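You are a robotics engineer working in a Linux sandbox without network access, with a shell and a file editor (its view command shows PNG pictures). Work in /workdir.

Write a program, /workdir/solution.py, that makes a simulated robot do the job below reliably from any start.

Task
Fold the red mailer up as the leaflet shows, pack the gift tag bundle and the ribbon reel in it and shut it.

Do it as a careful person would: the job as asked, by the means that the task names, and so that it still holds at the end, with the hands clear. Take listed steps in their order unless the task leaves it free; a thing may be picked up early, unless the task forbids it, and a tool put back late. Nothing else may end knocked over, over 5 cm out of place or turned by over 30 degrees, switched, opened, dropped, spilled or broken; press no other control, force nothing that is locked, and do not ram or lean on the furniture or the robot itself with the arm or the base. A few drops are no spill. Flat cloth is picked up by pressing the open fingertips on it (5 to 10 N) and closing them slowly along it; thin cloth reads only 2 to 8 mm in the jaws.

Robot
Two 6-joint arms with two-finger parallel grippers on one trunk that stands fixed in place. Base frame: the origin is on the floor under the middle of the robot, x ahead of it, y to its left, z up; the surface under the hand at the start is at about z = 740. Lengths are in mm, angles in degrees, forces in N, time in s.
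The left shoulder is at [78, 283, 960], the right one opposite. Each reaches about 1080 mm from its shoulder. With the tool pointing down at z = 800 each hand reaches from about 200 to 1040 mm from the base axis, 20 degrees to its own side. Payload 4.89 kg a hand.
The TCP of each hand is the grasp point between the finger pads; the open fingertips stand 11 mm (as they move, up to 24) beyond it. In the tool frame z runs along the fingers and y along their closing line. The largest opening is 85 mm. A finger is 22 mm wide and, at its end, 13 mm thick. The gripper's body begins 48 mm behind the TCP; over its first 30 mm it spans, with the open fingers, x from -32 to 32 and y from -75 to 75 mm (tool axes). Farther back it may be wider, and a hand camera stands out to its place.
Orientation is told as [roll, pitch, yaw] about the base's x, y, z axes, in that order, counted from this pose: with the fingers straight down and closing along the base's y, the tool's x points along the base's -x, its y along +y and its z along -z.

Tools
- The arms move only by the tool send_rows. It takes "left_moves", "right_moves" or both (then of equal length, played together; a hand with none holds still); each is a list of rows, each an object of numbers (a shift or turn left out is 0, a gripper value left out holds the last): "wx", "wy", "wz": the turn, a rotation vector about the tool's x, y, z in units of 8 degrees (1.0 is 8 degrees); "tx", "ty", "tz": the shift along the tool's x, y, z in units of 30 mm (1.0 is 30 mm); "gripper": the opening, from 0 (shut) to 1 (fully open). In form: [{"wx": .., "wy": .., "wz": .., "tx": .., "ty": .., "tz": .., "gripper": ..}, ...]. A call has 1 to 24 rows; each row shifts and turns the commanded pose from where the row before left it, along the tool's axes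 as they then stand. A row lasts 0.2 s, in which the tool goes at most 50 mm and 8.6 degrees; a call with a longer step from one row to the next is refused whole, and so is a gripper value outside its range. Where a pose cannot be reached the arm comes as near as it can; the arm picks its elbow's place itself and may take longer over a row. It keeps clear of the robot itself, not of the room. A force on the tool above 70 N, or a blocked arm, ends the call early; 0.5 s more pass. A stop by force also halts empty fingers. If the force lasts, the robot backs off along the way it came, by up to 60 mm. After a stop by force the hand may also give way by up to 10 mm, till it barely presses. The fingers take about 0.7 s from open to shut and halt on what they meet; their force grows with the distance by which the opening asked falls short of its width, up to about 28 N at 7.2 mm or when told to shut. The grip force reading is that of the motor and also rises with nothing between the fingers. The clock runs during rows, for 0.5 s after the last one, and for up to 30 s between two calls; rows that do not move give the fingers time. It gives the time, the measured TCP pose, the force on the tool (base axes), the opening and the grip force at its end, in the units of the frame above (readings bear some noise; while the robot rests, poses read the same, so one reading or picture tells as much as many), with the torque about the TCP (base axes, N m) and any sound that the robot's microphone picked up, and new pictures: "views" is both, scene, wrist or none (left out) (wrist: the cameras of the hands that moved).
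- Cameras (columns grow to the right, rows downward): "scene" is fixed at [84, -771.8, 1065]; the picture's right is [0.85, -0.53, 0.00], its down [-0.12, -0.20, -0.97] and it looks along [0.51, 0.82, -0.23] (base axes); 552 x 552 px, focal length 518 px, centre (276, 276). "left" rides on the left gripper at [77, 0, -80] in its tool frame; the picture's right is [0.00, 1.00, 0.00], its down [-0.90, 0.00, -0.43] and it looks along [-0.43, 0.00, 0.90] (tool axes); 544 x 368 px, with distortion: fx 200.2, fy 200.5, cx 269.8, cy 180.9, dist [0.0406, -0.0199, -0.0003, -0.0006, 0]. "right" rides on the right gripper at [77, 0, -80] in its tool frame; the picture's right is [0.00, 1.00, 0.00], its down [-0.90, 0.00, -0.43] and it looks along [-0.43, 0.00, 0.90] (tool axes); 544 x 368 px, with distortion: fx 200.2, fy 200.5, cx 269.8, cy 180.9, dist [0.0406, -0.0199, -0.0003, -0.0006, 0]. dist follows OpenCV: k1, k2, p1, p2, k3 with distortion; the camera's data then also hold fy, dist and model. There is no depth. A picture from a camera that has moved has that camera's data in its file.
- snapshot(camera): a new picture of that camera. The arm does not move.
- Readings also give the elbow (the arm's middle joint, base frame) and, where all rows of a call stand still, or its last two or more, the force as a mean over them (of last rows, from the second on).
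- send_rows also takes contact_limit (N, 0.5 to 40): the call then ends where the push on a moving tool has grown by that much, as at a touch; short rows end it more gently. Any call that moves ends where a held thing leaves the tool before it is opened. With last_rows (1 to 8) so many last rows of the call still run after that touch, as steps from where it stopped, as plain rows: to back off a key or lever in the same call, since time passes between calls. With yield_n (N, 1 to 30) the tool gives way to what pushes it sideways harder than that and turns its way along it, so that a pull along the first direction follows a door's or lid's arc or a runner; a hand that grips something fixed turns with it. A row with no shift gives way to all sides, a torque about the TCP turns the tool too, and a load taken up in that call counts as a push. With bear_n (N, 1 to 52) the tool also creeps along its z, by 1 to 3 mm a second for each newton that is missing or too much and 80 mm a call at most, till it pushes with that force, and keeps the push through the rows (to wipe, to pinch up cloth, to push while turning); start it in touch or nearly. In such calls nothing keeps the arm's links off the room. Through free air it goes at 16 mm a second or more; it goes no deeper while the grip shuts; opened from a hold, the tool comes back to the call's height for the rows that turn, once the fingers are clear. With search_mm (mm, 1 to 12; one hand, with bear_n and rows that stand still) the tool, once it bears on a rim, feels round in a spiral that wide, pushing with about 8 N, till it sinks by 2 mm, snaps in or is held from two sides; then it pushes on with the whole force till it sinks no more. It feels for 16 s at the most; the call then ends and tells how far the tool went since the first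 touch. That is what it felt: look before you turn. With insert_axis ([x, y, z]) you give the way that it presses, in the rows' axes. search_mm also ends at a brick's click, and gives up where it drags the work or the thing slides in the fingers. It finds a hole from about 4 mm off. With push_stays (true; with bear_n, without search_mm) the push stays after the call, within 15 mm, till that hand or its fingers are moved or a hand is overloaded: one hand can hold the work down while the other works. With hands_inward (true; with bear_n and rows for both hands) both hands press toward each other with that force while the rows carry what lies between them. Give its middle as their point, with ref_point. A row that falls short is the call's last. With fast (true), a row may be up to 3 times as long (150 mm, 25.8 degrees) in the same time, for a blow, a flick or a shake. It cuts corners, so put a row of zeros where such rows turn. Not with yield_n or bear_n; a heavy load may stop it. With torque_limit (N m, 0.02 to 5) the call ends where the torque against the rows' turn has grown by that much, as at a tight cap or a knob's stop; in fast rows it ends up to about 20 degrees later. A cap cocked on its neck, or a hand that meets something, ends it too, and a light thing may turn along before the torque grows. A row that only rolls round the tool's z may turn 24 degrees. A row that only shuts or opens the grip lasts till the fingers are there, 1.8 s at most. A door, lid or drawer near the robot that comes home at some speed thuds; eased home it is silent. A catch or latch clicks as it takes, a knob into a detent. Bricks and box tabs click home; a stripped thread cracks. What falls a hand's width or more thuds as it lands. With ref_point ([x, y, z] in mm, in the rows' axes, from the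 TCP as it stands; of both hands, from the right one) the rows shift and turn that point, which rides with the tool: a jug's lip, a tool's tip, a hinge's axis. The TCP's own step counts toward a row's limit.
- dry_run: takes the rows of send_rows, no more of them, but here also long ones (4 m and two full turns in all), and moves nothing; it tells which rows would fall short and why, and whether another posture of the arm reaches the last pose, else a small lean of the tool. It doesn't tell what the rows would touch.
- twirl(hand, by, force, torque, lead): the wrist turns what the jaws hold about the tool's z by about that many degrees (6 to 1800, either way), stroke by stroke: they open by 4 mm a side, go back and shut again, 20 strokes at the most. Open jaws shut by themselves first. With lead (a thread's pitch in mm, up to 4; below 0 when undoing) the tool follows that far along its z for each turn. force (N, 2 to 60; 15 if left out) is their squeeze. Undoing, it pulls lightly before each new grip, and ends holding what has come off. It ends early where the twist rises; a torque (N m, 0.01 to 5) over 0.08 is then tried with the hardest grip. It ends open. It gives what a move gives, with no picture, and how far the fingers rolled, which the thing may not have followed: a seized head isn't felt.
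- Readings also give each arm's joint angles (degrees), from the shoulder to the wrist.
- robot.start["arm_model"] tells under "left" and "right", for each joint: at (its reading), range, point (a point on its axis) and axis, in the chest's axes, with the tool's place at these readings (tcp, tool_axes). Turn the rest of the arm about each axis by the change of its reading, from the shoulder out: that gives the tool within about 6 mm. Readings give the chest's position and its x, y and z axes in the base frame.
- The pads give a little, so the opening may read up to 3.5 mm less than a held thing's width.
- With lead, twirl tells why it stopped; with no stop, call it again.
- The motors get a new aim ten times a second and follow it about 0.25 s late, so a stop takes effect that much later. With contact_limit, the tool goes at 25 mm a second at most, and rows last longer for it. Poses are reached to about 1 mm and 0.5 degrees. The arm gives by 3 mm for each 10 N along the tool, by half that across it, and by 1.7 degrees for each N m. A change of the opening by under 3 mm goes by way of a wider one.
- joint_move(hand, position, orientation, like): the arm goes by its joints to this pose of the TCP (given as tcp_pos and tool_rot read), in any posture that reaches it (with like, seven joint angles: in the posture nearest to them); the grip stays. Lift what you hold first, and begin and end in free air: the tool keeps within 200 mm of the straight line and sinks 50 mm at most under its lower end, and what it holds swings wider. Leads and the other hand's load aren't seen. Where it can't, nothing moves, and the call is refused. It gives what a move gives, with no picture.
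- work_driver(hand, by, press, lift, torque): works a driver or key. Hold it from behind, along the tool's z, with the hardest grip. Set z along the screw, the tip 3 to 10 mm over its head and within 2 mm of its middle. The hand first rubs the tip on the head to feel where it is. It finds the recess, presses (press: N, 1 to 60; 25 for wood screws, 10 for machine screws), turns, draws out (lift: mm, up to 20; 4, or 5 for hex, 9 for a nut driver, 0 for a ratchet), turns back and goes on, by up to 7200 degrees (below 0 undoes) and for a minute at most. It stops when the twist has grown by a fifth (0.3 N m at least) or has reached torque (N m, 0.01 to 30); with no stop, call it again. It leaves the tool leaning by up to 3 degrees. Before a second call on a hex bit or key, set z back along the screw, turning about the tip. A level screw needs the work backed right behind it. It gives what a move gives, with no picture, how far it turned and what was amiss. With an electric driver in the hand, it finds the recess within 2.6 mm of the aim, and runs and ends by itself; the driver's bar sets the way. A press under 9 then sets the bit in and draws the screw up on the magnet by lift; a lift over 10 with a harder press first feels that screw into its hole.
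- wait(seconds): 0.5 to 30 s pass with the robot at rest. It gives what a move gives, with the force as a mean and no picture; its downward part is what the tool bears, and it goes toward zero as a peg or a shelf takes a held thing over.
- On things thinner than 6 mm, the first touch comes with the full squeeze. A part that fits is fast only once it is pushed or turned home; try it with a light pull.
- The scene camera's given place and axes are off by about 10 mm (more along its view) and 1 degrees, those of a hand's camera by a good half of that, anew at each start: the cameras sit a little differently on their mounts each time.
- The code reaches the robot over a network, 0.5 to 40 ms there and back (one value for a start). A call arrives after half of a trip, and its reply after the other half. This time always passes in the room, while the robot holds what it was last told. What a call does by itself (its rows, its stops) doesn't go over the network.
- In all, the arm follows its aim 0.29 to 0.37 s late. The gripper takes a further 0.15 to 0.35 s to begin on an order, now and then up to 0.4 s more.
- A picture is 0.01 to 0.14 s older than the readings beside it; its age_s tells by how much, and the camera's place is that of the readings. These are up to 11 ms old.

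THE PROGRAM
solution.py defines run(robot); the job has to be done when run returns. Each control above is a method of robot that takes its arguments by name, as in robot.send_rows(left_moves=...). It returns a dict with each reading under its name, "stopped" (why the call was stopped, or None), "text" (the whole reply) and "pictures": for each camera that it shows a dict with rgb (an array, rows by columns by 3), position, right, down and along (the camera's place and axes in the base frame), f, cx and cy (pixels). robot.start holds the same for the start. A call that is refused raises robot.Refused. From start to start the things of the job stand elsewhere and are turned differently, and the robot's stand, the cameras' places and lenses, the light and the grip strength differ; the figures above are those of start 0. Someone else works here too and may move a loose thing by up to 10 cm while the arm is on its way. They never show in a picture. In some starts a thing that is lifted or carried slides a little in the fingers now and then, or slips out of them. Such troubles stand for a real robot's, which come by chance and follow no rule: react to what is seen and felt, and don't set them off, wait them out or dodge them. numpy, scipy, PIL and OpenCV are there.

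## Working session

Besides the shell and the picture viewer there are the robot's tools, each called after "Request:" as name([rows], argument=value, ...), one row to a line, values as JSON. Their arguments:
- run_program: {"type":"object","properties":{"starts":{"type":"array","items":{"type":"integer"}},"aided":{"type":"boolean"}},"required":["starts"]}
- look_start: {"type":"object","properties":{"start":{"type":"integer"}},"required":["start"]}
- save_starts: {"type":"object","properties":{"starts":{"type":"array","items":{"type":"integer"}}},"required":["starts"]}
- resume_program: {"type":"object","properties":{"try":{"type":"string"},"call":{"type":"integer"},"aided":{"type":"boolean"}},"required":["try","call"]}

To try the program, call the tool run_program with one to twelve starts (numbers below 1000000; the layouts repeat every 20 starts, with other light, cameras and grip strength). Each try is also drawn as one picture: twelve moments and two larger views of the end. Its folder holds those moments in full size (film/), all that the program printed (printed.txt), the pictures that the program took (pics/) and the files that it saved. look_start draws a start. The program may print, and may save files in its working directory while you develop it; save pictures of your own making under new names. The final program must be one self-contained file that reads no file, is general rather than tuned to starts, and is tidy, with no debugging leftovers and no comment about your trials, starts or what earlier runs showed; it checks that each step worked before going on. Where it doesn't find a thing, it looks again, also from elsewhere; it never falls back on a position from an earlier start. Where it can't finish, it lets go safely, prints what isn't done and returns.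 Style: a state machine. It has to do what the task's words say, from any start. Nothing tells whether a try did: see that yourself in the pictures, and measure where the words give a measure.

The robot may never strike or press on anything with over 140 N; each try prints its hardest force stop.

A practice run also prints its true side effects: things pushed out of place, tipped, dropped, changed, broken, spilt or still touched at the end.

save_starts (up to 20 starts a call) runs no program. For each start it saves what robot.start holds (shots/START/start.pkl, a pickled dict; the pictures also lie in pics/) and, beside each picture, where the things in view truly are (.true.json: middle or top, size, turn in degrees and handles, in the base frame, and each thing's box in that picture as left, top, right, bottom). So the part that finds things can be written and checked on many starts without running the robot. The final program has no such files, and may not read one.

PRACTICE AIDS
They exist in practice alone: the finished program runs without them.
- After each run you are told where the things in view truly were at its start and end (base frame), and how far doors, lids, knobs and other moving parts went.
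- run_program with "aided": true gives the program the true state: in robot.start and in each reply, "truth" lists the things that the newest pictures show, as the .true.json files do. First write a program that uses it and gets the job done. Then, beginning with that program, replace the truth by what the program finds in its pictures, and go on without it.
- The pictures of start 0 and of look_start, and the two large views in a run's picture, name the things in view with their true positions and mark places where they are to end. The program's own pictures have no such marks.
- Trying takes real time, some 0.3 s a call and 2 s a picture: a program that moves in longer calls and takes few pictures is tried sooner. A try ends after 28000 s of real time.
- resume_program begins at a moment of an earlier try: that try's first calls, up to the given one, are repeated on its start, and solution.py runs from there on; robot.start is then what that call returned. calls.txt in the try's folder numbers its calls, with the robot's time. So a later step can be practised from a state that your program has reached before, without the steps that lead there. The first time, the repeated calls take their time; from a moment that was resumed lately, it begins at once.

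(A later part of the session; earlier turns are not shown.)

```bash
cd /workdir && sed -n 460,920p src/d_job.py; cat b.py
```

```text
        """Raises a panel that stands at `angle` by its edge, and goes on through the points `then`."""
        if angle < 9:
            edge = next(filter(None, (self.pry(hand, frame, length, bite) for bite in bites)), None)
            if not edge:
                raise Trouble("the card's edge keeps slipping off the fingers")
            frame = Mailer(*frame.to_world((0, length - edge, 0)), frame["yaw"])
        path = [pushing(frame, -(length - 0.5) * cos(a), max(3, length * sin(a) - 16)) for a in np.linspace(8, 65, 10)]
        path = [pushing(frame, -length - 5, 3), *path, *(pushing(frame, y, z) for y, z in then)]
        self.arms.go({hand: path}, step=10)

    def pinch(self, hand, pose, back=50):
        """Brings the open fingers astride a panel and shuts them on it."""
        self.approach(hand, pose, back)
        self.shut_on_card(hand)

    def shut_on_card(self, hand):
        self.arms.grip(hand, 0)
        if not 0.7 < self.arms.opening(hand) < 5:
            raise Trouble("the card is not between the fingers")

    def keeper(self):
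        """The hand that gets at the leaflet where that stands on the mailer."""
        return "left" if 2 * self.table.snag(self.mailer)["y"] > self.mailer["y"] else "right"

    def fold_front(self):
        m = self.mailer
        holder = self.keeper() if self.snagged() else "right" if sin(m["yaw"] - 90) > 0 else "left"
        worker = OTHER[holder]
        side = "right" if m.to_local(vec(60, -420 * SIDE[holder], TABLE_Z))[0] > 0 else "left"
        s, way = SIDE[side], heading(side, 45)
        self.travel({holder: self.at((35 * s, 42, 5), camera=way, lean=30, toward=way, offset=(PAD_X, 0)),
                     worker: pushing(self.crease(-20 * s, -WALL_Y, 0), -WALL - 5, 45)})
        self.arms.press(holder, 30)
        self.confirm()
        self.expect({"front": m["front"]})
        frame = self.crease(-20 * s, -WALL_Y, 0)
        self.raise_panel(worker, frame, WALL, m["front"], OVER_THE_TOP, (4.5, 4, 5))
        self.expect({"front": 80})
        self.arms.wait(1 if self.snagged() else 12)
        self.arms.go({worker: [pushing(frame, 15, 38), pushing(frame, -25, 45)]}, step=15)
        if not self.snagged():
            self.inspect()

    def free_mailer(self):
        """Draws the mailer, with a steady pull, out from under the leaflet, which the other hand keeps in its place.

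        That hand leaves the mailer only once it is gripped, so that it cannot slide farther under."""
        arms, m, foot, keeper = self.arms, self.mailer.but({"front": 86}), self.table.snag(self.mailer), self.keeper()
        puller, way = OTHER[keeper], -foot.axes[:, 1]
        s = 1 if m.to_local(vec(60, -420 * SIDE[puller], TABLE_Z))[0] > 0 else -1
        if keeper not in arms.pressing:
            self.stand_aside(keeper)
        self.expect({"front": self.mailer["front"]})
        self.pinch(puller, min((clasp(m, "front", (10 * s, -WALL_Y - 7), -90 + 20 * s, camera, 35) for camera in (1, -1)),
                               key=lambda pose: abs(twist(pose) - 180)))
        stop = hand_pose(foot, (0, -2, 11), lean=20, toward=heading(keeper, 0), offset=(-PAD_X, 0))
        self.travel({keeper: [raised(stop, 35), stop]})
        goal = arms.tip(puller) @ way + distance(self.freed(), self.mailer)
        self.mailer = self.freed()
        for _ in range(120):
            pull, left = -arms.force(puller) @ way, goal - arms.tip(puller) @ way
            if left < 1 or arms.opening(puller) > 25:
                break
            stride = np.clip(0.4 * (42 - pull), -2, 12)
            arms.go({puller: shifted(arms.aim[puller], stride * way)}, step=4, hold=2 if pull < 35 else 15)
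        arms.sync(puller)
        arms.go({puller: arms.pose(puller)._replace(opening=0)}, step=4)
        self.let_go(puller)
        views = self.overview()
        self.locate(views, self.doubted)
        self.map_table(views)
        self.calibrate(views, self.mailer)

    def astray(self):
        m, spot = self.mailer, self.work_spot()
        return distance(m, spot) > 30 or m["x"] < spot["x"] - 18 or abs(wrap(m["yaw"] - FACING)) > 10

    def place(self):
        """Slides the mailer by its front wall to the work spot, where it faces the robot."""
        route = self.route()
        hand = "left" if self.mailer.to_world((0, -WALL_Y, 0))[1] > 0 else "right"
        camera = 1 if wrap(self.mailer["yaw"] - FACING) < 0 else -1
        path = [clasp(stage.but({"front": 86}), "front", (0, -WALL_Y - 24), -90, camera) for stage in route]
        self.stand_aside(OTHER[hand])
        self.pinch(hand, path[0]._replace(opening=40))
        self.arms.go({hand: path}, step=20, spin=5)
        self.mailer = route[-1]
        self.let_go(hand, 40)
        self.inspect()

    def raise_wing(self):
        """Raises the right wing a little, as a handle by which to lift the lid."""
        length = WING_EDGE_X - WING_X
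        self.travel({"left": self.at((-10, 165, 5), camera=180, lean=15, toward=180, offset=(PAD_X, 0)),
                     "right": pushing(self.crease(WING_X, 168, 90), -length - 5, 45)})
        self.arms.press("left", 30)
        self.confirm()
        angle = self.mailer["right wing"]
        self.expect({"right wing": 28})
        self.raise_panel("right", self.crease(WING_X, 168, 90), length, angle, ((-35, 18), (-45, 8), (-55, 8)))
        self.inspect()

    def behind_lid(self, x, radius, angle):
        """The right hand reaching in from the side, with the flat of its fingers on the outside of the lid."""
        point = (x, WALL_Y + radius * cos(angle), radius * sin(angle))
        return self.at(point, camera=180 + min(angle, 90), lean=57, toward=0, offset=(PAD_X, 0))

    def lift_lid(self):
        """Lifts the lid and the back wall by the wing, far enough for the fingers to get under them."""
        def by_wing(angle, radius=31, opening=0):
            mailer = self.mailer.but({"back": angle, "lid": 0, "right wing": 52})
            return clasp(mailer, "right wing", (WING_X + radius, 163), 22, -1, opening)

        self.travel({"right": by_wing(0, 75, 46)})
        self.confirm()
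        self.arms.go({"right": by_wing(0, opening=46)}, step=15, hold=2)
        self.shut_on_card("right")
        self.expect({"back": 40, "right wing": 22})
        self.arms.go({"right": [by_wing(angle) for angle in (*range(0, 81, 5), 80, 80, *range(75, 39, -5))]})
        self.arms.grip("right", 30)
        self.arms.go({"right": [by_wing(40, 75, 30), self.behind_lid(150, 105, 22)]})

    def fold_back(self):
        """Folds the back wall, with the lid on it, and then sets the front wall's crease harder."""
        self.travel({"left": self.at((-170, 0, 5), camera=180, lean=15, toward=180, opening=60, offset=(PAD_X, 0))})
        self.arms.press("left", 30)
        if self.mailer["back"] < 30:
            self.lift_lid()
        else:
            self.travel({"right": self.behind_lid(150, 105, 22)})
        self.expect({"back": 87, "lid": 2})
        path = [self.behind_lid(66, np.interp(angle, (60, 100), (105, 78)), angle) for angle in (*range(22, 140, 10), 146)]
        self.arms.go({"right": path}, step=12)
        self.arms.wait(25)
        path = [self.behind_lid(66, 78, angle) for angle in (125, 105, 85, 65)] + [self.behind_lid(160, 78, 65)]
        self.arms.go({"right": path}, step=20)
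        self.expect({"front": 86})
        frame = self.crease(15, -WALL_Y, 0)
        self.travel({"right": pushing(frame, -35, 35)})
        self.arms.go({"right": [pushing(frame, y, z) for y, z in OVER_THE_TOP]}, step=10)
        self.arms.wait(20)
        self.arms.go({"right": [pushing(frame, 15, 38), pushing(frame, -25, 45)]}, step=15)
        self.inspect()

    def hold_front(self, hand):
        """Takes the front wall near the hand's own end, which keeps both it and the mailer in place."""
        s = SIDE[hand]
        self.pinch(hand, clasp(self.mailer.but({"front": 86}), "front", (40 * s, -WALL_Y - 30), -90 + 28 * s, s, 35))

    def sweep(self, hand, behind, aside, ahead):
        """Folds an upright panel inward. `behind` gives the hand's pose behind it for each angle."""
        start = shifted(behind(0), self.mailer.axes @ vec(0, ahead, 0))
        self.travel({hand: [shifted(start, self.mailer.axes @ vec(aside * SIDE[hand], 0, 10)), start]})
        if self.arms.move({hand: [behind(angle) for angle in range(0, 161, 10)]}, step=10, contact_limit=10):
            self.arms.go({hand: shifted(self.arms.aim[hand], self.mailer.axes @ vec(15 * SIDE[hand], 0, 0))}, step=8)
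            raise Trouble("the panel caught on something")
        self.arms.wait(6)
        path = [behind(angle) for angle in (140, 115, 90, 70)]
        self.arms.go({hand: [*path, backed(path[-1], 60)]}, step=20)

    def behind_ear(self, hand, end, angle):
        """The shut fingers behind an ear that is folded by `angle`, leaning so that only their tips touch it."""
        def over(angles, values):
            return np.interp(angle, angles, values)

        radius, gap = 33 if end == "front" else over((40, 100), (33, 28)), 13.5
        x = SIDE[hand] * (EAR_X + radius * cos(angle) + gap * sin(angle))
        y = WALL_Y - radius * sin(angle) + gap * cos(angle)
        if end == "front":
            return self.at((x, -y, 31), lean=19, toward=heading(hand, -15))
        way = heading(hand, -min(angle, 90))
        return self.at((x, y, over((20, 60), (12, 19))), camera=way, lean=over((40, 100), (42, 26)), toward=way)

    def stands_in(self, ear):
        return ear in self.swept and self.mailer[ear] > 65

    def fold_ears(self, hand):
        self.hold_front(OTHER[hand])
        for end, aside, ahead in (("back", 40, 22), ("front", 0, -18)):
            ear = f"{hand} {end} ear"
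            if not self.stands_in(ear):
                self.expect({ear: 45})
                self.sweep(hand, partial(self.behind_ear, hand, end), aside, ahead)
                self.expect({ear: 88})
                self.swept.add(ear)
        self.let_go(OTHER[hand])
        self.expect({"front": 85, "back": 83})
        self.inspect()

    def crease_inner(self, hand):
        """Folds the inner wall right over onto the outer one, after which it stands about upright."""
        s, hinge = SIDE[hand], (TOP_X + INNER_X) / 2
        length, angle = EDGE_X - hinge, self.mailer[f"{hand} inner"]
        self.travel({hand: pushing(self.crease(s * hinge, -30, 90 * s), -length - 5, 45)})
        self.confirm()
        frame = self.crease(s * hinge, -30, 90 * s)
        self.expect({f"{hand} inner": 88})
        self.raise_panel(hand, frame, length, angle, (*OVER_THE_TOP[:3], (34, 19), *[(38, 7)] * 9))
        self.arms.go({hand: [pushing(frame, y, z) for y, z in ((15, 32), (-20, 45), (-30, 75))]}, step=20)

    def lift_outer(self, hand):
        """Lifts the outer wall by the inner one, far enough for a finger to get under it."""
        s = SIDE[hand]

        def by_inner(angle, opening=0):
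            mailer = self.mailer.but({f"{hand} outer": angle, f"{hand} top": 5, f"{hand} inner": 90 - 0.45 * angle})
            return clasp(mailer, f"{hand} inner", (s * (INNER_X + 25), -12), heading(hand, 0), -s, opening)

        self.travel({hand: [backed(by_inner(0, 36), 50), by_inner(0, 36)]}, self.passage(hand))
        self.shut_on_card(hand)
        self.expect({f"{hand} outer": 28, f"{hand} inner": 80})
        self.arms.go({hand: [by_inner(angle) for angle in (*range(5, 61, 5), *range(50, 24, -5))]})
        self.let_go(hand, 30, 45)

    def passage(self, hand):
        """How high a hand has to go on its way to its side wall: not at all if it is beside that already."""
        x, y, z = self.mailer.to_local(self.arms.tip(hand))
        return TABLE_Z if SIDE[hand] * x > SIDE_X and z < 100 else self.ceiling()

    def astride(self, hand, x, z, lean, opening):
        """The fingers across a side wall, with the tip of the outer pad at (`x`, `z`)."""
        s = SIDE[hand]
        return self.at((s * x, -4, z), lean=lean, toward=heading(hand, 0), opening=opening, offset=(0, -s * opening / 2))

    def turn_side_in(self, hand):
        """Raises the outer wall with the outer pad, then brings the inner wall down with the other finger."""
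        self.travel({hand: [self.astride(hand, 175, z, 38, WIDEST) for z in (70, 10)]}, self.passage(hand))
        self.expect({f"{hand} {panel}": 90 for panel in ("outer", "top", "inner")})
        path = [self.astride(hand, SIDE_X + 48 * cos(a) + sin(a), 48 * sin(a) - cos(a), 38, WIDEST) for a in range(20, 91, 10)]
        self.arms.go({hand: path}, step=10)
        self.arms.go({hand: [self.astride(hand, SIDE_X + 1, 48, 38, opening) for opening in (68, 51, 36)]}, step=4, hold=3)
        stages = (48, 20, 36), (48, 8, 36), (44, 0, 36), (36, 0, 32), (30, 0, 24), (27, 0, 17), (26, 0, 10)
        self.arms.go({hand: [self.astride(hand, SIDE_X + 1, *stage) for stage in stages]}, step=3, spin=5, hold=5)
        if self.arms.opening(hand) > 35:
            raise Trouble("the inner wall has not come down")

    def click_tab(self, hand):
        """Presses on the wall's top with the palm, between loose fingers; tells whether its tab clicked home."""
        arms = self.arms

        def along(y, z, lean):
            return self.at((EAR_X * SIDE[hand], y, z), lean=lean, toward=-90, opening=10)

        arms.sounds = ""
        arms.go({hand: [along(-4, 26, 0), along(32, 26, 45), along(32, 21, 45)]}, spin=5, hold=2)
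        arms.grip(OTHER[hand], 35)
        arms.go({hand: arms.aim[hand]._replace(opening=5)}, hold=6)
        for _ in range(15):
            push = arms.force(hand)[2]
            if "click" in arms.sounds or push > 52:
                break
            arms.go({hand: raised(arms.aim[hand], -5 if push < 12 else -2.5)}, step=2.5, hold=3)
        clicked, eased = "click" in arms.sounds, along(32, 20, 45)._replace(opening=5)
        arms.go({hand: eased}, step=5)
        arms.grip(hand, 26 if clicked else WIDEST)
        away = backed(arms.aim[hand], 70) if clicked else raised(arms.aim[hand], 90)
        arms.go({hand: away, OTHER[hand]: backed(arms.aim[OTHER[hand]], 50)})
        return clicked

    def roll_side(self, hand):
        """Rolls a side wall over its two ears and locks it."""
        stood = self.mailer[f"{hand} outer"] > 80
        self.hold_front(OTHER[hand])
        if self.mailer[f"{hand} outer"] < 18:
            if self.mailer[f"{hand} top"] + self.mailer[f"{hand} inner"] < 70:
                self.crease_inner(hand)
            self.lift_outer(hand)
        self.turn_side_in(hand)
        clicked = self.click_tab(hand)
        self.expect({"back": 83})
        self.inspect()
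        if self.mailer[f"{hand} outer"] > 80 and (clicked or stood):
            self.locked.add(hand)
            self.mailer = self.mailer.but({f"{hand} {panel}": 90 for panel in ("outer", "top", "inner")})

    def make_room(self, name):
        """Slides the box away from an item that lies close beside it."""
        hand = OTHER[self.side_of(name)]
        gap = abs(self.mailer.to_local(self.items[name].origin)[0])
        shift = SIDE[hand] * (ASIDE + 8 - gap) * self.mailer.axes[:, 0]
        self.hold_front(hand)
        self.arms.go({hand: shifted(self.arms.aim[hand], shift)}, step=15)
        self.mailer = self.mailer.but(dict(zip("xy", self.mailer.origin + shift)))
        self.let_go(hand)
        self.inspect()

    def on_outside(self, panel, y, angles):
        """Where the middle of a panel's outside is at `y` of the flat blank, with its creases at `angles`."""
        R, t = self.mailer.but(angles).frames()[panel]
        return self.mailer.to_local(R @ vec(0, y, 0) + t)

    def behind_wing(self, hand, angle):
        """The shut fingers behind a wing that is folded by `angle`."""
        radius, gap = 32, 12.7
        shift = vec(SIDE[hand] * (WING_X + radius * cos(angle) + gap * sin(angle)), gap * cos(angle) - radius * sin(angle), 0)
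        way = heading(hand, -min(angle, 90))
        return self.at(self.on_outside("lid", 170, {}) + shift, camera=way, lean=25, toward=way)

    def fold_wing(self, hand):
        holder = OTHER[hand]
        s = SIDE[holder]
        self.stand_aside(hand)
        self.pinch(holder, clasp(self.mailer, "lid", (38 * s, FLAP_Y - 12), 90 - 35 * s, s, 50), 70)
        self.expect({f"{hand} wing": 92})
        self.sweep(hand, partial(self.behind_wing, hand), 40, 15)
        self.let_go(holder, 40, 70)
        self.expect({"lid": self.mailer["lid"]})
        self.inspect()

    def hold_box(self, outward=4):
        """Presses on the top of the left wall, with the fingertips far enough `outward` for the lid to pass them."""
        arms = self.arms
        pose = self.at((-SIDE_X - CARD / 2, 0, 63), camera=180, lean=25, toward=180, opening=55, offset=(-outward, 0))
        if "left" not in arms.pressing or abs((arms.tip("left") - tip_of(pose)) @ self.mailer.axes[:, 0]) > 3.5:
            self.approach("left", pose, 30)
            arms.settle("left")
            arms.press("left", 22)
        if self.mailer.to_local(arms.tip("left"))[2] < 45:
            raise Trouble("the box is not under the fingers")

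    def crease_flap(self):
        """Creases the flap only a little past a right angle: the spring that is left in it keeps the lid shut."""
        def by_flap(lid, flap, opening=0):
            return clasp(self.mailer.but({"lid": lid, "flap": flap}), "flap", (0, FLAP_Y + 14), 90, -1, opening)

        self.hold_box(2)
        start, creased = (self.mailer["lid"], self.mailer["flap"]), (-28, 100)
        self.travel({"right": [backed(by_flap(*start, 50), 50), by_flap(*start, 50)]})
        self.expect({"lid": start[0], "flap": start[1]})
        self.shut_on_card("right")
        self.arms.go({"right": [by_flap(*angles) for angles in np.linspace(start, creased, 13)]}, spin=5)
        self.arms.wait(4)
        if self.arms.force("left")[2] < 8:
            raise Trouble("the box has slipped from under the fingers")
        self.expect({"lid": -13, "flap": 56})
        self.arms.go({"right": [by_flap(*angles) for angles in np.linspace(creased, (-15, 55), 6)]}, spin=5)
        self.let_go("right", 30)
        self.arms.ease_off("left")

    def touching(self, panel, y, angles):
        """The hand upright, with the front edge of its fingertips on the outside of a panel."""
        return self.at(self.on_outside(panel, y, {"back": 89, **angles}) + (12, 0, 0), opening=24, offset=(PAD_X, 0))

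    def lower_lid(self):
        self.hold_box()
        path = [self.touching("lid", FLAP_Y - 12, {"lid": angle}) for angle in (-42, *range(-10, 71, 10))]
        self.travel({"right": path[0]})
        self.expect({"back": 89, "lid": 40, "flap": self.mailer["flap"]})
        self.arms.go({"right": path}, step=12, hold=10)
        self.arms.go({"right": [*path[:3:-1], raised(path[3], 30)]}, step=15)
        self.confirm(["lid"])

    def tuck_flap(self):
        """With the open fingers across the flap's crease, bends the flap in with one and shuts the lid with the other."""
        def across(panel, y, lid, flap, lean):
            point = self.on_outside(panel, y, {"back": 89, "lid": lid, "flap": flap})
            return self.at(point, camera=0, lean=lean, toward=-90, opening=38, offset=(0, 19 if panel == "flap" else -19))

        self.hold_box()
        path = [across("flap", FLAP_Y + 35, lid, flap, 35)
                for lid, flap in ((36, 56), (42, 72), (46, 86), (49, 100), (52, 110), (57, 113), (62, 111))]
        path += [across("lid", FLAP_Y - 28, lid, 90, lean) for lid, lean in ((66, 35), (72, 26), (79, 14), (87, 2))]
        self.travel({"right": raised(path[0], 25)})
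        self.expect({"lid": 38, "flap": 60})
        self.arms.go({"right": path}, step=3, spin=3, hold=10)
        self.arms.go({"right": raised(path[-1], 110)}, step=15, hold=10)
        self.expect({"lid": 85, "flap": 92})
        self.confirm(["lid"])

    def press_lid(self):
        """Pushes the back wall upright, which brings the flap up to the front wall, and presses the lid down."""
        self.hold_box()
        behind, upright = (self.at((10, WALL_Y + gap, 46), opening=24, offset=(PAD_X, 0)) for gap in (22, 0))
        self.travel({"right": behind})
        self.expect({"back": 90, "lid": 90, "flap": 90})
        self.arms.move({"right": upright}, step=3, hold=3, contact_limit=7)
        above, on = (self.at((10, -25, z), opening=36) for z in (110, 62))
        self.arms.go({"right": [behind, raised(behind, 65), above]}, step=20)
        self.arms.go({"right": on}, step=6, hold=2)
        self.arms.feel("right", vec(0, 0, -7), limit=6)
        self.arms.wait(20)
        self.arms.go({"right": above}, step=6, hold=2)
        self.arms.wait(5)
        self.lid_pressed = True
        self.inspect()


# ------------------------------------------------------------------------------------------------ the state machine
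MOST_TRIES = 5


class Job(Folder):
    def next_state(self):
        """The first step, in the leaflet's order, that is still to do by what was last seen; None at the end."""
        m = self.mailer
        if not self.table:
            return "survey",
        for name, frame in self.items.items():
            if not frame:
                return "seek", name
            if len(self.locked) < 2 and self.in_the_way(name):
                return "clear_away", name
        if m["front"] < (72 if self.snagged() else 62):
            return "fold_front",
        if self.snagged():
            return "free_mailer",
        closing = m["back"] + m["lid"]
        packing = len(self.locked) == 2 and len(self.packed) < 2
        if closing < 115 and m["flap"] < 42 and self.astray() and not packing:
            return "place",
        if m["back"] < 65:
            return ("raise_wing" if m["back"] < 30 and m["right wing"] < 16 else "fold_back"),
        for hand in ("right", "left"):
            if hand not in self.locked and not all(self.stands_in(f"{hand} {end} ear") for end in ("back", "front")):
                return "fold_ears", hand
        for hand in ("right", "left"):
            if hand not in self.locked:
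                return "roll_side", hand
        for name in ITEMS:
            if name not in self.packed:
                return ("make_room" if self.beside_box(name) else "pack"), name
        for hand in ("right", "left"):
            if m[f"{hand} wing"] < 75:
                return "fold_wing", hand
        if closing < 115:
            return ("crease_flap" if m["flap"] < 42 else "lower_lid"),
        if closing < 150:
            return "tuck_flap",
        if closing < 171 or m["back"] < 87.5 or not self.lid_pressed:
            return "press_lid",
        return None

    def step(self, name, *arguments):
        getattr(self, name)(*arguments)

    def recover(self):
        self.withdraw()
        if self.table:
            self.look_around()
            self.inspect()


def run(robot):
    job, tries = Job(robot), Counter()
    state = job.next_state()
    while state and tries[state] < MOST_TRIES:
        tries[state] += 1
        try:
            job.step(*state)
            state = job.next_state()
        except (Trouble, robot.Refused) as trouble:
            print(f"{' '.join(state)}: {trouble}")
            state = ("recover",) if state != ("recover",) else state
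        tries[("recover",)] *= state == ("recover",)
    job.withdraw()
    print(f"Not done: {' '.join(job.next_state() or state)} and the steps after it." if state else "The mailer is packed and shut.")
#!/usr/bin/env python3
"""b.py final | b.py [stop=S] [from=RUN_startN:CALL] [extra=file]"""
import sys,glob,pickle,base64
src=''.join(open(f).read() for f in sorted(glob.glob('/workdir/src/[a-z]_*.py')))
a=dict((x.split('=',1)+[True])[:2] for x in sys.argv[1:])
if 'final' not in a:
    saved=''
    if 'from' in a:
        r,n=a['from'].split(':'); d=glob.glob(f'/workdir/runs/{r}*')[0]
        S=[s for s in pickle.load(open(d+'/states.pkl','rb')) if s[1]==int(n)][0]
        saved=base64.b64encode(S[2]).decode(); print('resume',d.split('/')[-1],S[:2])
    if 'extra' in a: src+='\n'+open(a['extra']).read()
    src+=f"\nSTOP={a.get('stop')!r}\nSAVED={saved!r}\n"+open('/workdir/my/dev.py').read()
compile(src,'s','exec'); open('/workdir/solution.py','w').write(src)
```

```bash
cd /workdir && ./b.py final && cp solution.py my/final_070.py && wc solution.py && python3 -m pyflakes solution.py 2>/dev/null; grep -n "truth\|open(\|pickle" solution.py
```

```text
 1611  9288 78521 solution.py
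```

Request:
run_program(starts=[172,173,174,175,176,177,178,179,180,181,182,185])

```text
start 172: the program ran to its end; ended at 864 s after 378 calls; force stops 0; side effects: none; picture: runs/071_start172/film.png
truly, at the start (base frame, mm): red mailer middle [420.0, 60.0, 741.0], turned -35.0 degrees; gift tag bundle middle [369.0, 268.0, 748.0], turned 59.0 degrees; red mailer inside top [423.0, 63.0, 742.0], turned -35.0 degrees; ribbon reel middle [432.0, -340.0, 749.0], turned -25.0 degrees; red mailer tuck flap middle [553.0, 252.0, 741.0], turned to -0.0 degrees (shut 90.0, open 0.0); red mailer lid middle [510.0, 190.0, 741.0], turned to -0.0 degrees (shut 90.0, open 0.0); red mailer right lid wing middle [588.0, 137.0, 741.0], turned to 0.0 degrees (shut 90.0, open 0.0); red mailer left lid wing middle [434.0, 244.0, 741.0], turned to 0.0 degrees (shut 90.0, open 0.0); red mailer back wall middle [466.0, 125.0, 741.0], turned to -0.0 degrees (shut 90.0, open 0.0); red mailer right back ear middle [547.0, 67.0, 741.0], turned to 0.0 degrees (shut 90.0, open 0.0); red mailer left back ear middle [382.0, 181.0, 741.0], turned to 0.0 degrees (shut 90.0, open 0.0); red mailer right inner wall middle [561.0, -37.0, 741.0], turned to -0.0 degrees (shut 90.0, open 0.0); mailer leaflet middle [856.0, -48.0, 873.0], turned -90.0 degrees; red mailer right wall top middle [536.0, -20.0, 741.0], turned to -0.0 degrees (shut 90.0, open 0.0); red mailer right front ear middle [459.0, -61.0, 741.0], turned to -0.0 degrees (shut 90.0, open 0.0); red mailer right outer wall middle [511.0, -2.0, 741.0], turned to -0.0 degrees (shut 90.0, open 0.0)
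truly, at the end (base frame, mm): red mailer right wall top middle [428.0, -76.0, 798.0], turned to 84.2 degrees (shut 90.0, open 0.0); red mailer left wall top middle [449.0, 80.0, 798.0], turned to 86.5 degrees (shut 90.0, open 0.0); red mailer right lid wing middle [428.0, -68.0, 775.0], turned to 94.0 degrees (shut 90.0, open 0.0); red mailer right outer wall middle [427.0, -78.0, 770.0], turned to 89.5 degrees (shut 90.0, open 0.0); red mailer right inner wall middle [428.0, -73.0, 771.0], turned to 95.0 degrees (shut 90.0, open 0.0); red mailer lid middle [438.0, 2.0, 796.0], turned to 91.0 degrees (shut 90.0, open 0.0); red mailer left lid wing middle [448.0, 73.0, 775.0], turned to 91.2 degrees (shut 90.0, open 0.0); red mailer left outer wall middle [449.0, 82.0, 770.0], turned to 89.5 degrees (shut 90.0, open 0.0); red mailer left inner wall middle [449.0, 77.0, 771.0], turned to 92.7 degrees (shut 90.0, open 0.0); red mailer left front ear middle [419.0, 84.0, 769.0], turned to 89.5 degrees (shut 90.0, open 0.0); red mailer back wall middle [488.0, -5.0, 770.0], turned to 91.3 degrees (shut 90.0, open 0.0); red mailer tuck flap middle [389.0, 9.0, 768.0], turned to 88.5 degrees (shut 90.0, open 0.0); red mailer front wall middle [386.0, 9.0, 769.0], turned to 85.9 degrees (shut 90.0, open 0.0); mailer leaflet middle [856.0, -48.0, 873.0], turned -90.0 degrees
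truly, parts that move: red mailer tuck flap turns from 90 (shut) to 0 (open) degrees: -0 at the start, -0 to 99.9 on the way, 88.5 at the end; red mailer lid turns from 90 (shut) to 0 (open) degrees: -0 at the start, -30.2 to 91 on the way, 91 at the end; red mailer right lid wing turns from 90 (shut) to 0 (open) degrees: 0 at the start, 0 to 160 on the way, 94 at the end; red mailer left lid wing turns from 90 (shut) to 0 (open) degrees: 0 at the start, 0 to 161.5 on the way, 91.2 at the end; red mailer back wall turns from 90 (shut) to 0 (open) degrees: -0 at the start, -0 to 107.4 on the way, 91.3 at the end; red mailer right back ear turns from 90 (shut) to 0 (open) degrees: 0 at the start, -14.6 to 155.3 on the way, 89.5 at the end; red mailer left back ear turns from 90 (shut) to 0 (open) degrees: 0 at the start, -14.6 to 145.7 on the way, 89.5 at the end; red mailer right inner wall turns from 90 (shut) to 0 (open) degrees: -0 at the start, -0 to 156 on the way, 95 at the end
The mailer is packed and shut.

start 173: the program ran to its end; ended at 887 s after 387 calls; force stops 0; side effects: none; picture: runs/071_start173/film.png
truly, at the start (base frame, mm): red mailer middle [589.0, -82.0, 741.0], turned -153.0 degrees; gift tag bundle middle [493.0, 79.0, 748.0], turned -149.0 degrees; red mailer inside top [591.0, -85.0, 742.0], turned -153.0 degrees; ribbon reel middle [558.0, -414.0, 749.0], turned 150.0 degrees; red mailer right lid wing middle [577.0, -266.0, 741.0], turned to 0.0 degrees (shut 90.0, open 0.0); red mailer tuck flap middle [694.0, -290.0, 741.0], turned to -0.0 degrees (shut 90.0, open 0.0); red mailer lid middle [660.0, -223.0, 741.0], turned to -0.0 degrees (shut 90.0, open 0.0); red mailer right back ear middle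 [535.0, -196.0, 741.0], turned to 0.0 degrees (shut 90.0, open 0.0); red mailer back wall middle [625.0, -153.0, 741.0], turned to -0.0 degrees (shut 90.0, open 0.0); red mailer left front ear middle [644.0, 33.0, 741.0], turned to -0.0 degrees (shut 90.0, open 0.0); red mailer front wall middle [554.0, -11.0, 741.0], turned to 0.0 degrees (shut 90.0, open 0.0); red mailer right wall top middle [464.0, -145.0, 741.0], turned to -0.0 degrees (shut 90.0, open 0.0); red mailer right inner wall middle [437.0, -158.0, 741.0], turned to -0.0 degrees (shut 90.0, open 0.0); red mailer right outer wall middle [492.0, -131.0, 741.0], turned to -0.0 degrees (shut 90.0, open 0.0); red mailer left lid wing middle [745.0, -181.0, 741.0], turned to 0.0 degrees (shut 90.0, open 0.0); village card middle [610.0, -690.0, 796.0], turned -90.0 degrees
truly, at the end (base frame, mm): red mailer right wall top middle [464.0, -79.0, 798.0], turned to 86.7 degrees (shut 90.0, open 0.0); red mailer left wall top middle [472.0, 79.0, 798.0], turned to 86.4 degrees (shut 90.0, open 0.0); red mailer right lid wing middle [464.0, -69.0, 775.0], turned to 99.5 degrees (shut 90.0, open 0.0); red mailer right outer wall middle [464.0, -81.0, 770.0], turned to 89.5 degrees (shut 90.0, open 0.0); red mailer right inner wall middle [464.0, -76.0, 771.0], turned to 92.5 degrees (shut 90.0, open 0.0); red mailer lid middle [468.0, 0.0, 796.0], turned to 91.1 degrees (shut 90.0, open 0.0); red mailer left lid wing middle [471.0, 70.0, 775.0], turned to 95.9 degrees (shut 90.0, open 0.0); red mailer left outer wall middle [472.0, 81.0, 770.0], turned to 89.5 degrees (shut 90.0, open 0.0); red mailer left inner wall middle [472.0, 76.0, 771.0], turned to 92.9 degrees (shut 90.0, open 0.0); red mailer left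 front ear middle [441.0, 80.0, 769.0], turned to 89.5 degrees (shut 90.0, open 0.0); red mailer back wall middle [518.0, -2.0, 770.0], turned to 91.3 degrees (shut 90.0, open 0.0); red mailer tuck flap middle [419.0, 3.0, 768.0], turned to 88.4 degrees (shut 90.0, open 0.0); red mailer front wall middle [415.0, 3.0, 769.0], turned to 85.7 degrees (shut 90.0, open 0.0); mailer leaflet middle [888.0, 18.0, 873.0], turned -77.0 degrees
truly, parts that move: red mailer right lid wing turns from 90 (shut) to 0 (open) degrees: 0 at the start, 0 to 168.9 on the way, 99.5 at the end; red mailer tuck flap turns from 90 (shut) to 0 (open) degrees: -0 at the start, -0.1 to 100.9 on the way, 88.4 at the end; red mailer lid turns from 90 (shut) to 0 (open) degrees: -0 at the start, -33.3 to 91.1 on the way, 91.1 at the end; red mailer right back ear turns from 90 (shut) to 0 (open) degrees: 0 at the start, -18.7 to 153.6 on the way, 89.5 at the end; red mailer back wall turns from 90 (shut) to 0 (open) degrees: -0 at the start, -0.1 to 107.6 on the way, 91.3 at the end; red mailer left front ear turns from 90 (shut) to 0 (open) degrees: -0 at the start, -14.4 to 154.2 on the way, 89.5 at the end; red mailer front wall turns from 90 (shut) to 0 (open) degrees: 0 at the start, 0 to 146 on the way, 85.7 at the end; red mailer right wall top turns from 90 (shut) to 0 (open) degrees: -0 at the start, -0 to 89.3 on the way, 86.7 at the end
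The mailer is packed and shut.

start 174: the program ran to its end; ended at 811 s after 346 calls; force stops 0; side effects: none; picture: runs/071_start174/film.png
truly, at the start (base frame, mm): red mailer middle [536.0, 14.0, 741.0], turned -55.0 degrees; gift tag bundle middle [715.0, 289.0, 748.0], turned 138.0 degrees; red mailer inside top [540.0, 16.0, 742.0], turned -55.0 degrees; ribbon reel middle [641.0, -270.0, 749.0], turned -10.0 degrees; red mailer left back ear middle [542.0, 141.0, 741.0], turned to 0.0 degrees (shut 90.0, open 0.0); red mailer left lid wing middle [612.0, 182.0, 741.0], turned to 0.0 degrees (shut 90.0, open 0.0); red mailer left wall top middle [456.0, 129.0, 741.0], turned to -0.0 degrees (shut 90.0, open 0.0); red mailer left inner wall middle [438.0, 153.0, 741.0], turned to -0.0 degrees (shut 90.0, open 0.0); red mailer left outer wall middle [473.0, 103.0, 741.0], turned to -0.0 degrees (shut 90.0, open 0.0); red mailer right inner wall middle [635.0, -125.0, 741.0], turned to -0.0 degrees (shut 90.0, open 0.0); red mailer back wall middle [601.0, 60.0, 741.0], turned to -0.0 degrees (shut 90.0, open 0.0); red mailer right wall top middle [617.0, -101.0, 741.0], turned to -0.0 degrees (shut 90.0, open 0.0); red mailer lid middle [665.0, 105.0, 741.0], turned to -0.0 degrees (shut 90.0, open 0.0); red mailer right front ear middle [531.0, -113.0, 741.0], turned to -0.0 degrees (shut 90.0, open 0.0); red mailer left front ear middle [415.0, 51.0, 741.0], turned to -0.0 degrees (shut 90.0, open 0.0); red mailer right outer wall middle [600.0, -75.0, 741.0], turned to -0.0 degrees (shut 90.0, open 0.0)
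truly, at the end (base frame, mm): red mailer right wall top middle [523.0, -73.0, 798.0], turned to 87.0 degrees (shut 90.0, open 0.0); red mailer left wall top middle [526.0, 85.0, 798.0], turned to 86.8 degrees (shut 90.0, open 0.0); red mailer right lid wing middle [522.0, -65.0, 775.0], turned to 93.2 degrees (shut 90.0, open 0.0); red mailer right outer wall middle [522.0, -75.0, 770.0], turned to 89.5 degrees (shut 90.0, open 0.0); red mailer right inner wall middle [523.0, -70.0, 770.0], turned to 92.3 degrees (shut 90.0, open 0.0); red mailer right front ear middle [492.0, -72.0, 769.0], turned to 89.4 degrees (shut 90.0, open 0.0); red mailer lid middle [524.0, 6.0, 796.0], turned to 90.4 degrees (shut 90.0, open 0.0); red mailer left lid wing middle [525.0, 76.0, 775.0], turned to 97.2 degrees (shut 90.0, open 0.0); red mailer left outer wall middle [526.0, 87.0, 770.0], turned to 89.5 degrees (shut 90.0, open 0.0); red mailer left inner wall middle [526.0, 82.0, 771.0], turned to 92.5 degrees (shut 90.0, open 0.0); red mailer left front ear middle [495.0, 85.0, 769.0], turned to 89.7 degrees (shut 90.0, open 0.0); red mailer back wall middle [575.0, 5.0, 770.0], turned to 91.3 degrees (shut 90.0, open 0.0); red mailer tuck flap middle [475.0, 7.0, 770.0], turned to 89.1 degrees (shut 90.0, open 0.0); red mailer front wall middle [471.0, 7.0, 769.0], turned to 85.7 degrees (shut 90.0, open 0.0); mailer leaflet middle [931.0, -23.0, 873.0], turned -78.0 degrees
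truly, parts that move: red mailer left back ear turns from 90 (shut) to 0 (open) degrees: 0 at the start, -18.7 to 153.2 on the way, 89.5 at the end; red mailer left lid wing turns from 90 (shut) to 0 (open) degrees: 0 at the start, 0 to 165.1 on the way, 97.2 at the end; red mailer left wall top turns from 90 (shut) to 0 (open) degrees: -0 at the start, -1 to 88.5 on the way, 86.8 at the end; red mailer left inner wall turns from 90 (shut) to 0 (open) degrees: -0 at the start, -0 to 156 on the way, 92.5 at the end; red mailer left outer wall turns from 90 (shut) to 0 (open) degrees: -0 at the start, -0.4 to 90.4 on the way, 89.5 at the end; red mailer right inner wall turns from 90 (shut) to 0 (open) degrees: -0 at the start, -0.1 to 156 on the way, 92.3 at the end; red mailer back wall turns from 90 (shut) to 0 (open) degrees: -0 at the start, -0.1 to 106.5 on the way, 91.3 at the end; red mailer right wall top turns from 90 (shut) to 0 (open) degrees: -0 at the start, -0 to 89.4 on the way, 87 at the end
The mailer is packed and shut.

start 175: the program ran to its end; ended at 895 s after 393 calls; force stops 0; side effects: none; picture: runs/071_start175/film.png
truly, at the start (base frame, mm): red mailer middle [592.0, 114.0, 741.0], turned -73.0 degrees; gift tag bundle middle [399.0, 152.0, 748.0], turned 99.0 degrees; red mailer inside top [595.0, 115.0, 742.0], turned -73.0 degrees; ribbon reel middle [552.0, -259.0, 749.0], turned -157.0 degrees; red mailer left inner wall middle [543.0, 277.0, 741.0], turned to 0.0 degrees (shut 90.0, open 0.0); red mailer left wall top middle [551.0, 249.0, 741.0], turned to 0.0 degrees (shut 90.0, open 0.0); red mailer left back ear middle [637.0, 233.0, 741.0], turned to 0.0 degrees (shut 90.0, open 0.0);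 red mailer left outer wall middle [560.0, 219.0, 741.0], turned to -0.0 degrees (shut 90.0, open 0.0); red mailer left lid wing middle [717.0, 250.0, 741.0], turned to 0.0 degrees (shut 90.0, open 0.0); red mailer left front ear middle [488.0, 188.0, 741.0], turned to 0.0 degrees (shut 90.0, open 0.0); red mailer back wall middle [668.0, 137.0, 741.0], turned to 0.0 degrees (shut 90.0, open 0.0); red mailer right inner wall middle [641.0, -49.0, 741.0], turned to 0.0 degrees (shut 90.0, open 0.0); red mailer right front ear middle [546.0, -4.0, 741.0], turned to -0.0 degrees (shut 90.0, open 0.0); red mailer right wall top middle [632.0, -20.0, 741.0], turned to 0.0 degrees (shut 90.0, open 0.0); red mailer lid middle [743.0, 160.0, 741.0], turned to 0.0 degrees (shut 90.0, open 0.0); red mailer right outer wall middle [623.0, 9.0, 741.0], turned to 0.0 degrees (shut 90.0, open 0.0)
truly, at the end (base frame, mm): red mailer right wall top middle [457.0, -79.0, 798.0], turned to 85.2 degrees (shut 90.0, open 0.0); red mailer left wall top middle [452.0, 79.0, 798.0], turned to 86.5 degrees (shut 90.0, open 0.0); red mailer right lid wing middle [456.0, -71.0, 775.0], turned to 93.2 degrees (shut 90.0, open 0.0); red mailer right outer wall middle [457.0, -81.0, 770.0], turned to 89.5 degrees (shut 90.0, open 0.0); red mailer right inner wall middle [457.0, -76.0, 771.0], turned to 94.0 degrees (shut 90.0, open 0.0); red mailer lid middle [454.0, 0.0, 796.0], turned to 91.0 degrees (shut 90.0, open 0.0); red mailer left lid wing middle [452.0, 71.0, 775.0], turned to 94.8 degrees (shut 90.0, open 0.0); red mailer left outer wall middle [452.0, 81.0, 770.0], turned to 89.5 degrees (shut 90.0, open 0.0); red mailer left inner wall middle [452.0, 76.0, 771.0], turned to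 92.8 degrees (shut 90.0, open 0.0); red mailer back wall middle [505.0, 1.0, 770.0], turned to 91.3 degrees (shut 90.0, open 0.0); red mailer left front ear middle [421.0, 77.0, 769.0], turned to 89.6 degrees (shut 90.0, open 0.0); red mailer tuck flap middle [405.0, -2.0, 769.0], turned to 88.5 degrees (shut 90.0, open 0.0); red mailer front wall middle [402.0, -2.0, 769.0], turned to 85.6 degrees (shut 90.0, open 0.0); mailer leaflet middle [863.0, -136.0, 873.0], turned -102.0 degrees
truly, parts that move: red mailer left inner wall turns from 90 (shut) to 0 (open) degrees: 0 at the start, 0 to 155.9 on the way, 92.8 at the end; red mailer left wall top turns from 90 (shut) to 0 (open) degrees: 0 at the start, -1 to 88.2 on the way, 86.5 at the end; red mailer left back ear turns from 90 (shut) to 0 (open) degrees: 0 at the start, -12 to 150.8 on the way, 89.5 at the end; red mailer left outer wall turns from 90 (shut) to 0 (open) degrees: -0 at the start, -0.1 to 90.5 on the way, 89.5 at the end; red mailer left lid wing turns from 90 (shut) to 0 (open) degrees: 0 at the start, 0 to 161 on the way, 94.8 at the end; red mailer left front ear turns from 90 (shut) to 0 (open) degrees: 0 at the start, -12.6 to 154.8 on the way, 89.6 at the end; red mailer back wall turns from 90 (shut) to 0 (open) degrees: 0 at the start, 0 to 105.1 on the way, 91.3 at the end; red mailer right inner wall turns from 90 (shut) to 0 (open) degrees: 0 at the start, 0 to 155.8 on the way, 94 at the end
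The mailer is packed and shut.

start 176: the program ran to its end; ended at 852 s after 356 calls; force stops 0; side effects: none; picture: runs/071_start176/film.png
truly, at the start (base frame, mm): red mailer middle [563.0, -152.0, 741.0], turned -59.0 degrees; gift tag bundle middle [638.0, 242.0, 748.0], turned -118.0 degrees; red mailer inside top [567.0, -150.0, 742.0], turned -59.0 degrees; ribbon reel middle [517.0, -448.0, 749.0], turned -131.0 degrees; red mailer right inner wall middle [652.0, -297.0, 741.0], turned to -0.0 degrees (shut 90.0, open 0.0); red mailer left back ear middle [578.0, -25.0, 741.0], turned to 0.0 degrees (shut 90.0, open 0.0); red mailer right wall top middle [636.0, -272.0, 741.0], turned to -0.0 degrees (shut 90.0, open 0.0); red mailer left lid wing middle [650.0, 11.0, 741.0], turned to 0.0 degrees (shut 90.0, open 0.0); red mailer left inner wall middle [475.0, -6.0, 741.0], turned to -0.0 degrees (shut 90.0, open 0.0); red mailer left wall top middle [490.0, -32.0, 741.0], turned to -0.0 degrees (shut 90.0, open 0.0); red mailer left outer wall middle [506.0, -58.0, 741.0], turned to -0.0 degrees (shut 90.0, open 0.0); red mailer right outer wall middle [620.0, -245.0, 741.0], turned to -0.0 degrees (shut 90.0, open 0.0); red mailer right front ear middle [549.0, -278.0, 741.0], turned to -0.0 degrees (shut 90.0, open 0.0); red mailer right back ear middle [682.0, -197.0, 741.0], turned to 0.0 degrees (shut 90.0, open 0.0); red mailer back wall middle [631.0, -110.0, 741.0], turned to -0.0 degrees (shut 90.0, open 0.0); red mailer lid middle [698.0, -70.0, 741.0], turned to -0.0 degrees (shut 90.0, open 0.0)
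truly, at the end (base frame, mm): red mailer right wall top middle [581.0, -73.0, 798.0], turned to 86.4 degrees (shut 90.0, open 0.0); red mailer left wall top middle [579.0, 85.0, 798.0], turned to 86.9 degrees (shut 90.0, open 0.0); red mailer right lid wing middle [581.0, -65.0, 775.0], turned to 95.1 degrees (shut 90.0, open 0.0); red mailer right outer wall middle [581.0, -75.0, 770.0], turned to 89.5 degrees (shut 90.0, open 0.0); red mailer right inner wall middle [581.0, -70.0, 771.0], turned to 92.9 degrees (shut 90.0, open 0.0); red mailer lid middle [580.0, 6.0, 796.0], turned to 91.0 degrees (shut 90.0, open 0.0); red mailer left lid wing middle [579.0, 77.0, 775.0], turned to 94.7 degrees (shut 90.0, open 0.0); red mailer left outer wall middle [579.0, 87.0, 770.0], turned to 89.5 degrees (shut 90.0, open 0.0); red mailer left inner wall middle [579.0, 82.0, 770.0], turned to 92.4 degrees (shut 90.0, open 0.0); red mailer back wall middle [631.0, 7.0, 770.0], turned to 91.3 degrees (shut 90.0, open 0.0); red mailer left front ear middle [549.0, 84.0, 769.0], turned to 89.6 degrees (shut 90.0, open 0.0); red mailer tuck flap middle [531.0, 6.0, 769.0], turned to 88.5 degrees (shut 90.0, open 0.0); red mailer front wall middle [527.0, 5.0, 769.0], turned to 85.8 degrees (shut 90.0, open 0.0); mailer leaflet middle [1007.0, 34.0, 873.0], turned -89.0 degrees
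truly, parts that move: red mailer right inner wall turns from 90 (shut) to 0 (open) degrees: -0 at the start, -0 to 156 on the way, 92.9 at the end; red mailer left back ear turns from 90 (shut) to 0 (open) degrees: 0 at the start, -13.2 to 150.6 on the way, 89.5 at the end; red mailer right wall top turns from 90 (shut) to 0 (open) degrees: -0 at the start, -0 to 88.7 on the way, 86.4 at the end; red mailer left lid wing turns from 90 (shut) to 0 (open) degrees: 0 at the start, 0 to 161.4 on the way, 94.7 at the end; red mailer left inner wall turns from 90 (shut) to 0 (open) degrees: -0 at the start, -0 to 156 on the way, 92.4 at the end; red mailer left wall top turns from 90 (shut) to 0 (open) degrees: -0 at the start, -1 to 88.5 on the way, 86.9 at the end; red mailer left outer wall turns from 90 (shut) to 0 (open) degrees: -0 at the start, -0.8 to 90.5 on the way, 89.5 at the end; red mailer right outer wall turns from 90 (shut) to 0 (open) degrees: -0 at the start, -0 to 90.4 on the way, 89.5 at the end
The mailer is packed and shut.

start 177: the program ran to its end; ended at 881 s after 369 calls; force stops 0; side effects: none; picture: runs/071_start177/film.png
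truly, at the start (base frame, mm): red mailer middle [630.0, -1.0, 741.0], turned -81.0 degrees; gift tag bundle middle [768.0, 221.0, 748.0], turned 44.0 degrees; red mailer inside top [634.0, -1.0, 742.0], turned -81.0 degrees; ribbon reel middle [583.0, -249.0, 749.0], turned 157.0 degrees; red mailer right inner wall middle [655.0, -170.0, 741.0], turned to -0.0 degrees (shut 90.0, open 0.0); red mailer right front ear middle [568.0, -112.0, 741.0], turned to -0.0 degrees (shut 90.0, open 0.0); red mailer right wall top middle [651.0, -140.0, 741.0], turned to -0.0 degrees (shut 90.0, open 0.0); red mailer right outer wall middle [646.0, -110.0, 741.0], turned to -0.0 degrees (shut 90.0, open 0.0); red mailer left inner wall middle [604.0, 167.0, 741.0], turned to -0.0 degrees (shut 90.0, open 0.0); red mailer left wall top middle [609.0, 137.0, 741.0], turned to -0.0 degrees (shut 90.0, open 0.0); red mailer right back ear middle [722.0, -89.0, 741.0], turned to 0.0 degrees (shut 90.0, open 0.0); red mailer front wall middle [551.0, -13.0, 741.0], turned to 0.0 degrees (shut 90.0, open 0.0); red mailer left back ear middle [691.0, 110.0, 741.0], turned to 0.0 degrees (shut 90.0, open 0.0); red mailer left outer wall middle [613.0, 107.0, 741.0], turned to -0.0 degrees (shut 90.0, open 0.0); red mailer left lid wing middle [773.0, 115.0, 741.0], turned to 0.0 degrees (shut 90.0, open 0.0); red mailer left front ear middle [538.0, 86.0, 741.0], turned to -0.0 degrees (shut 90.0, open 0.0)
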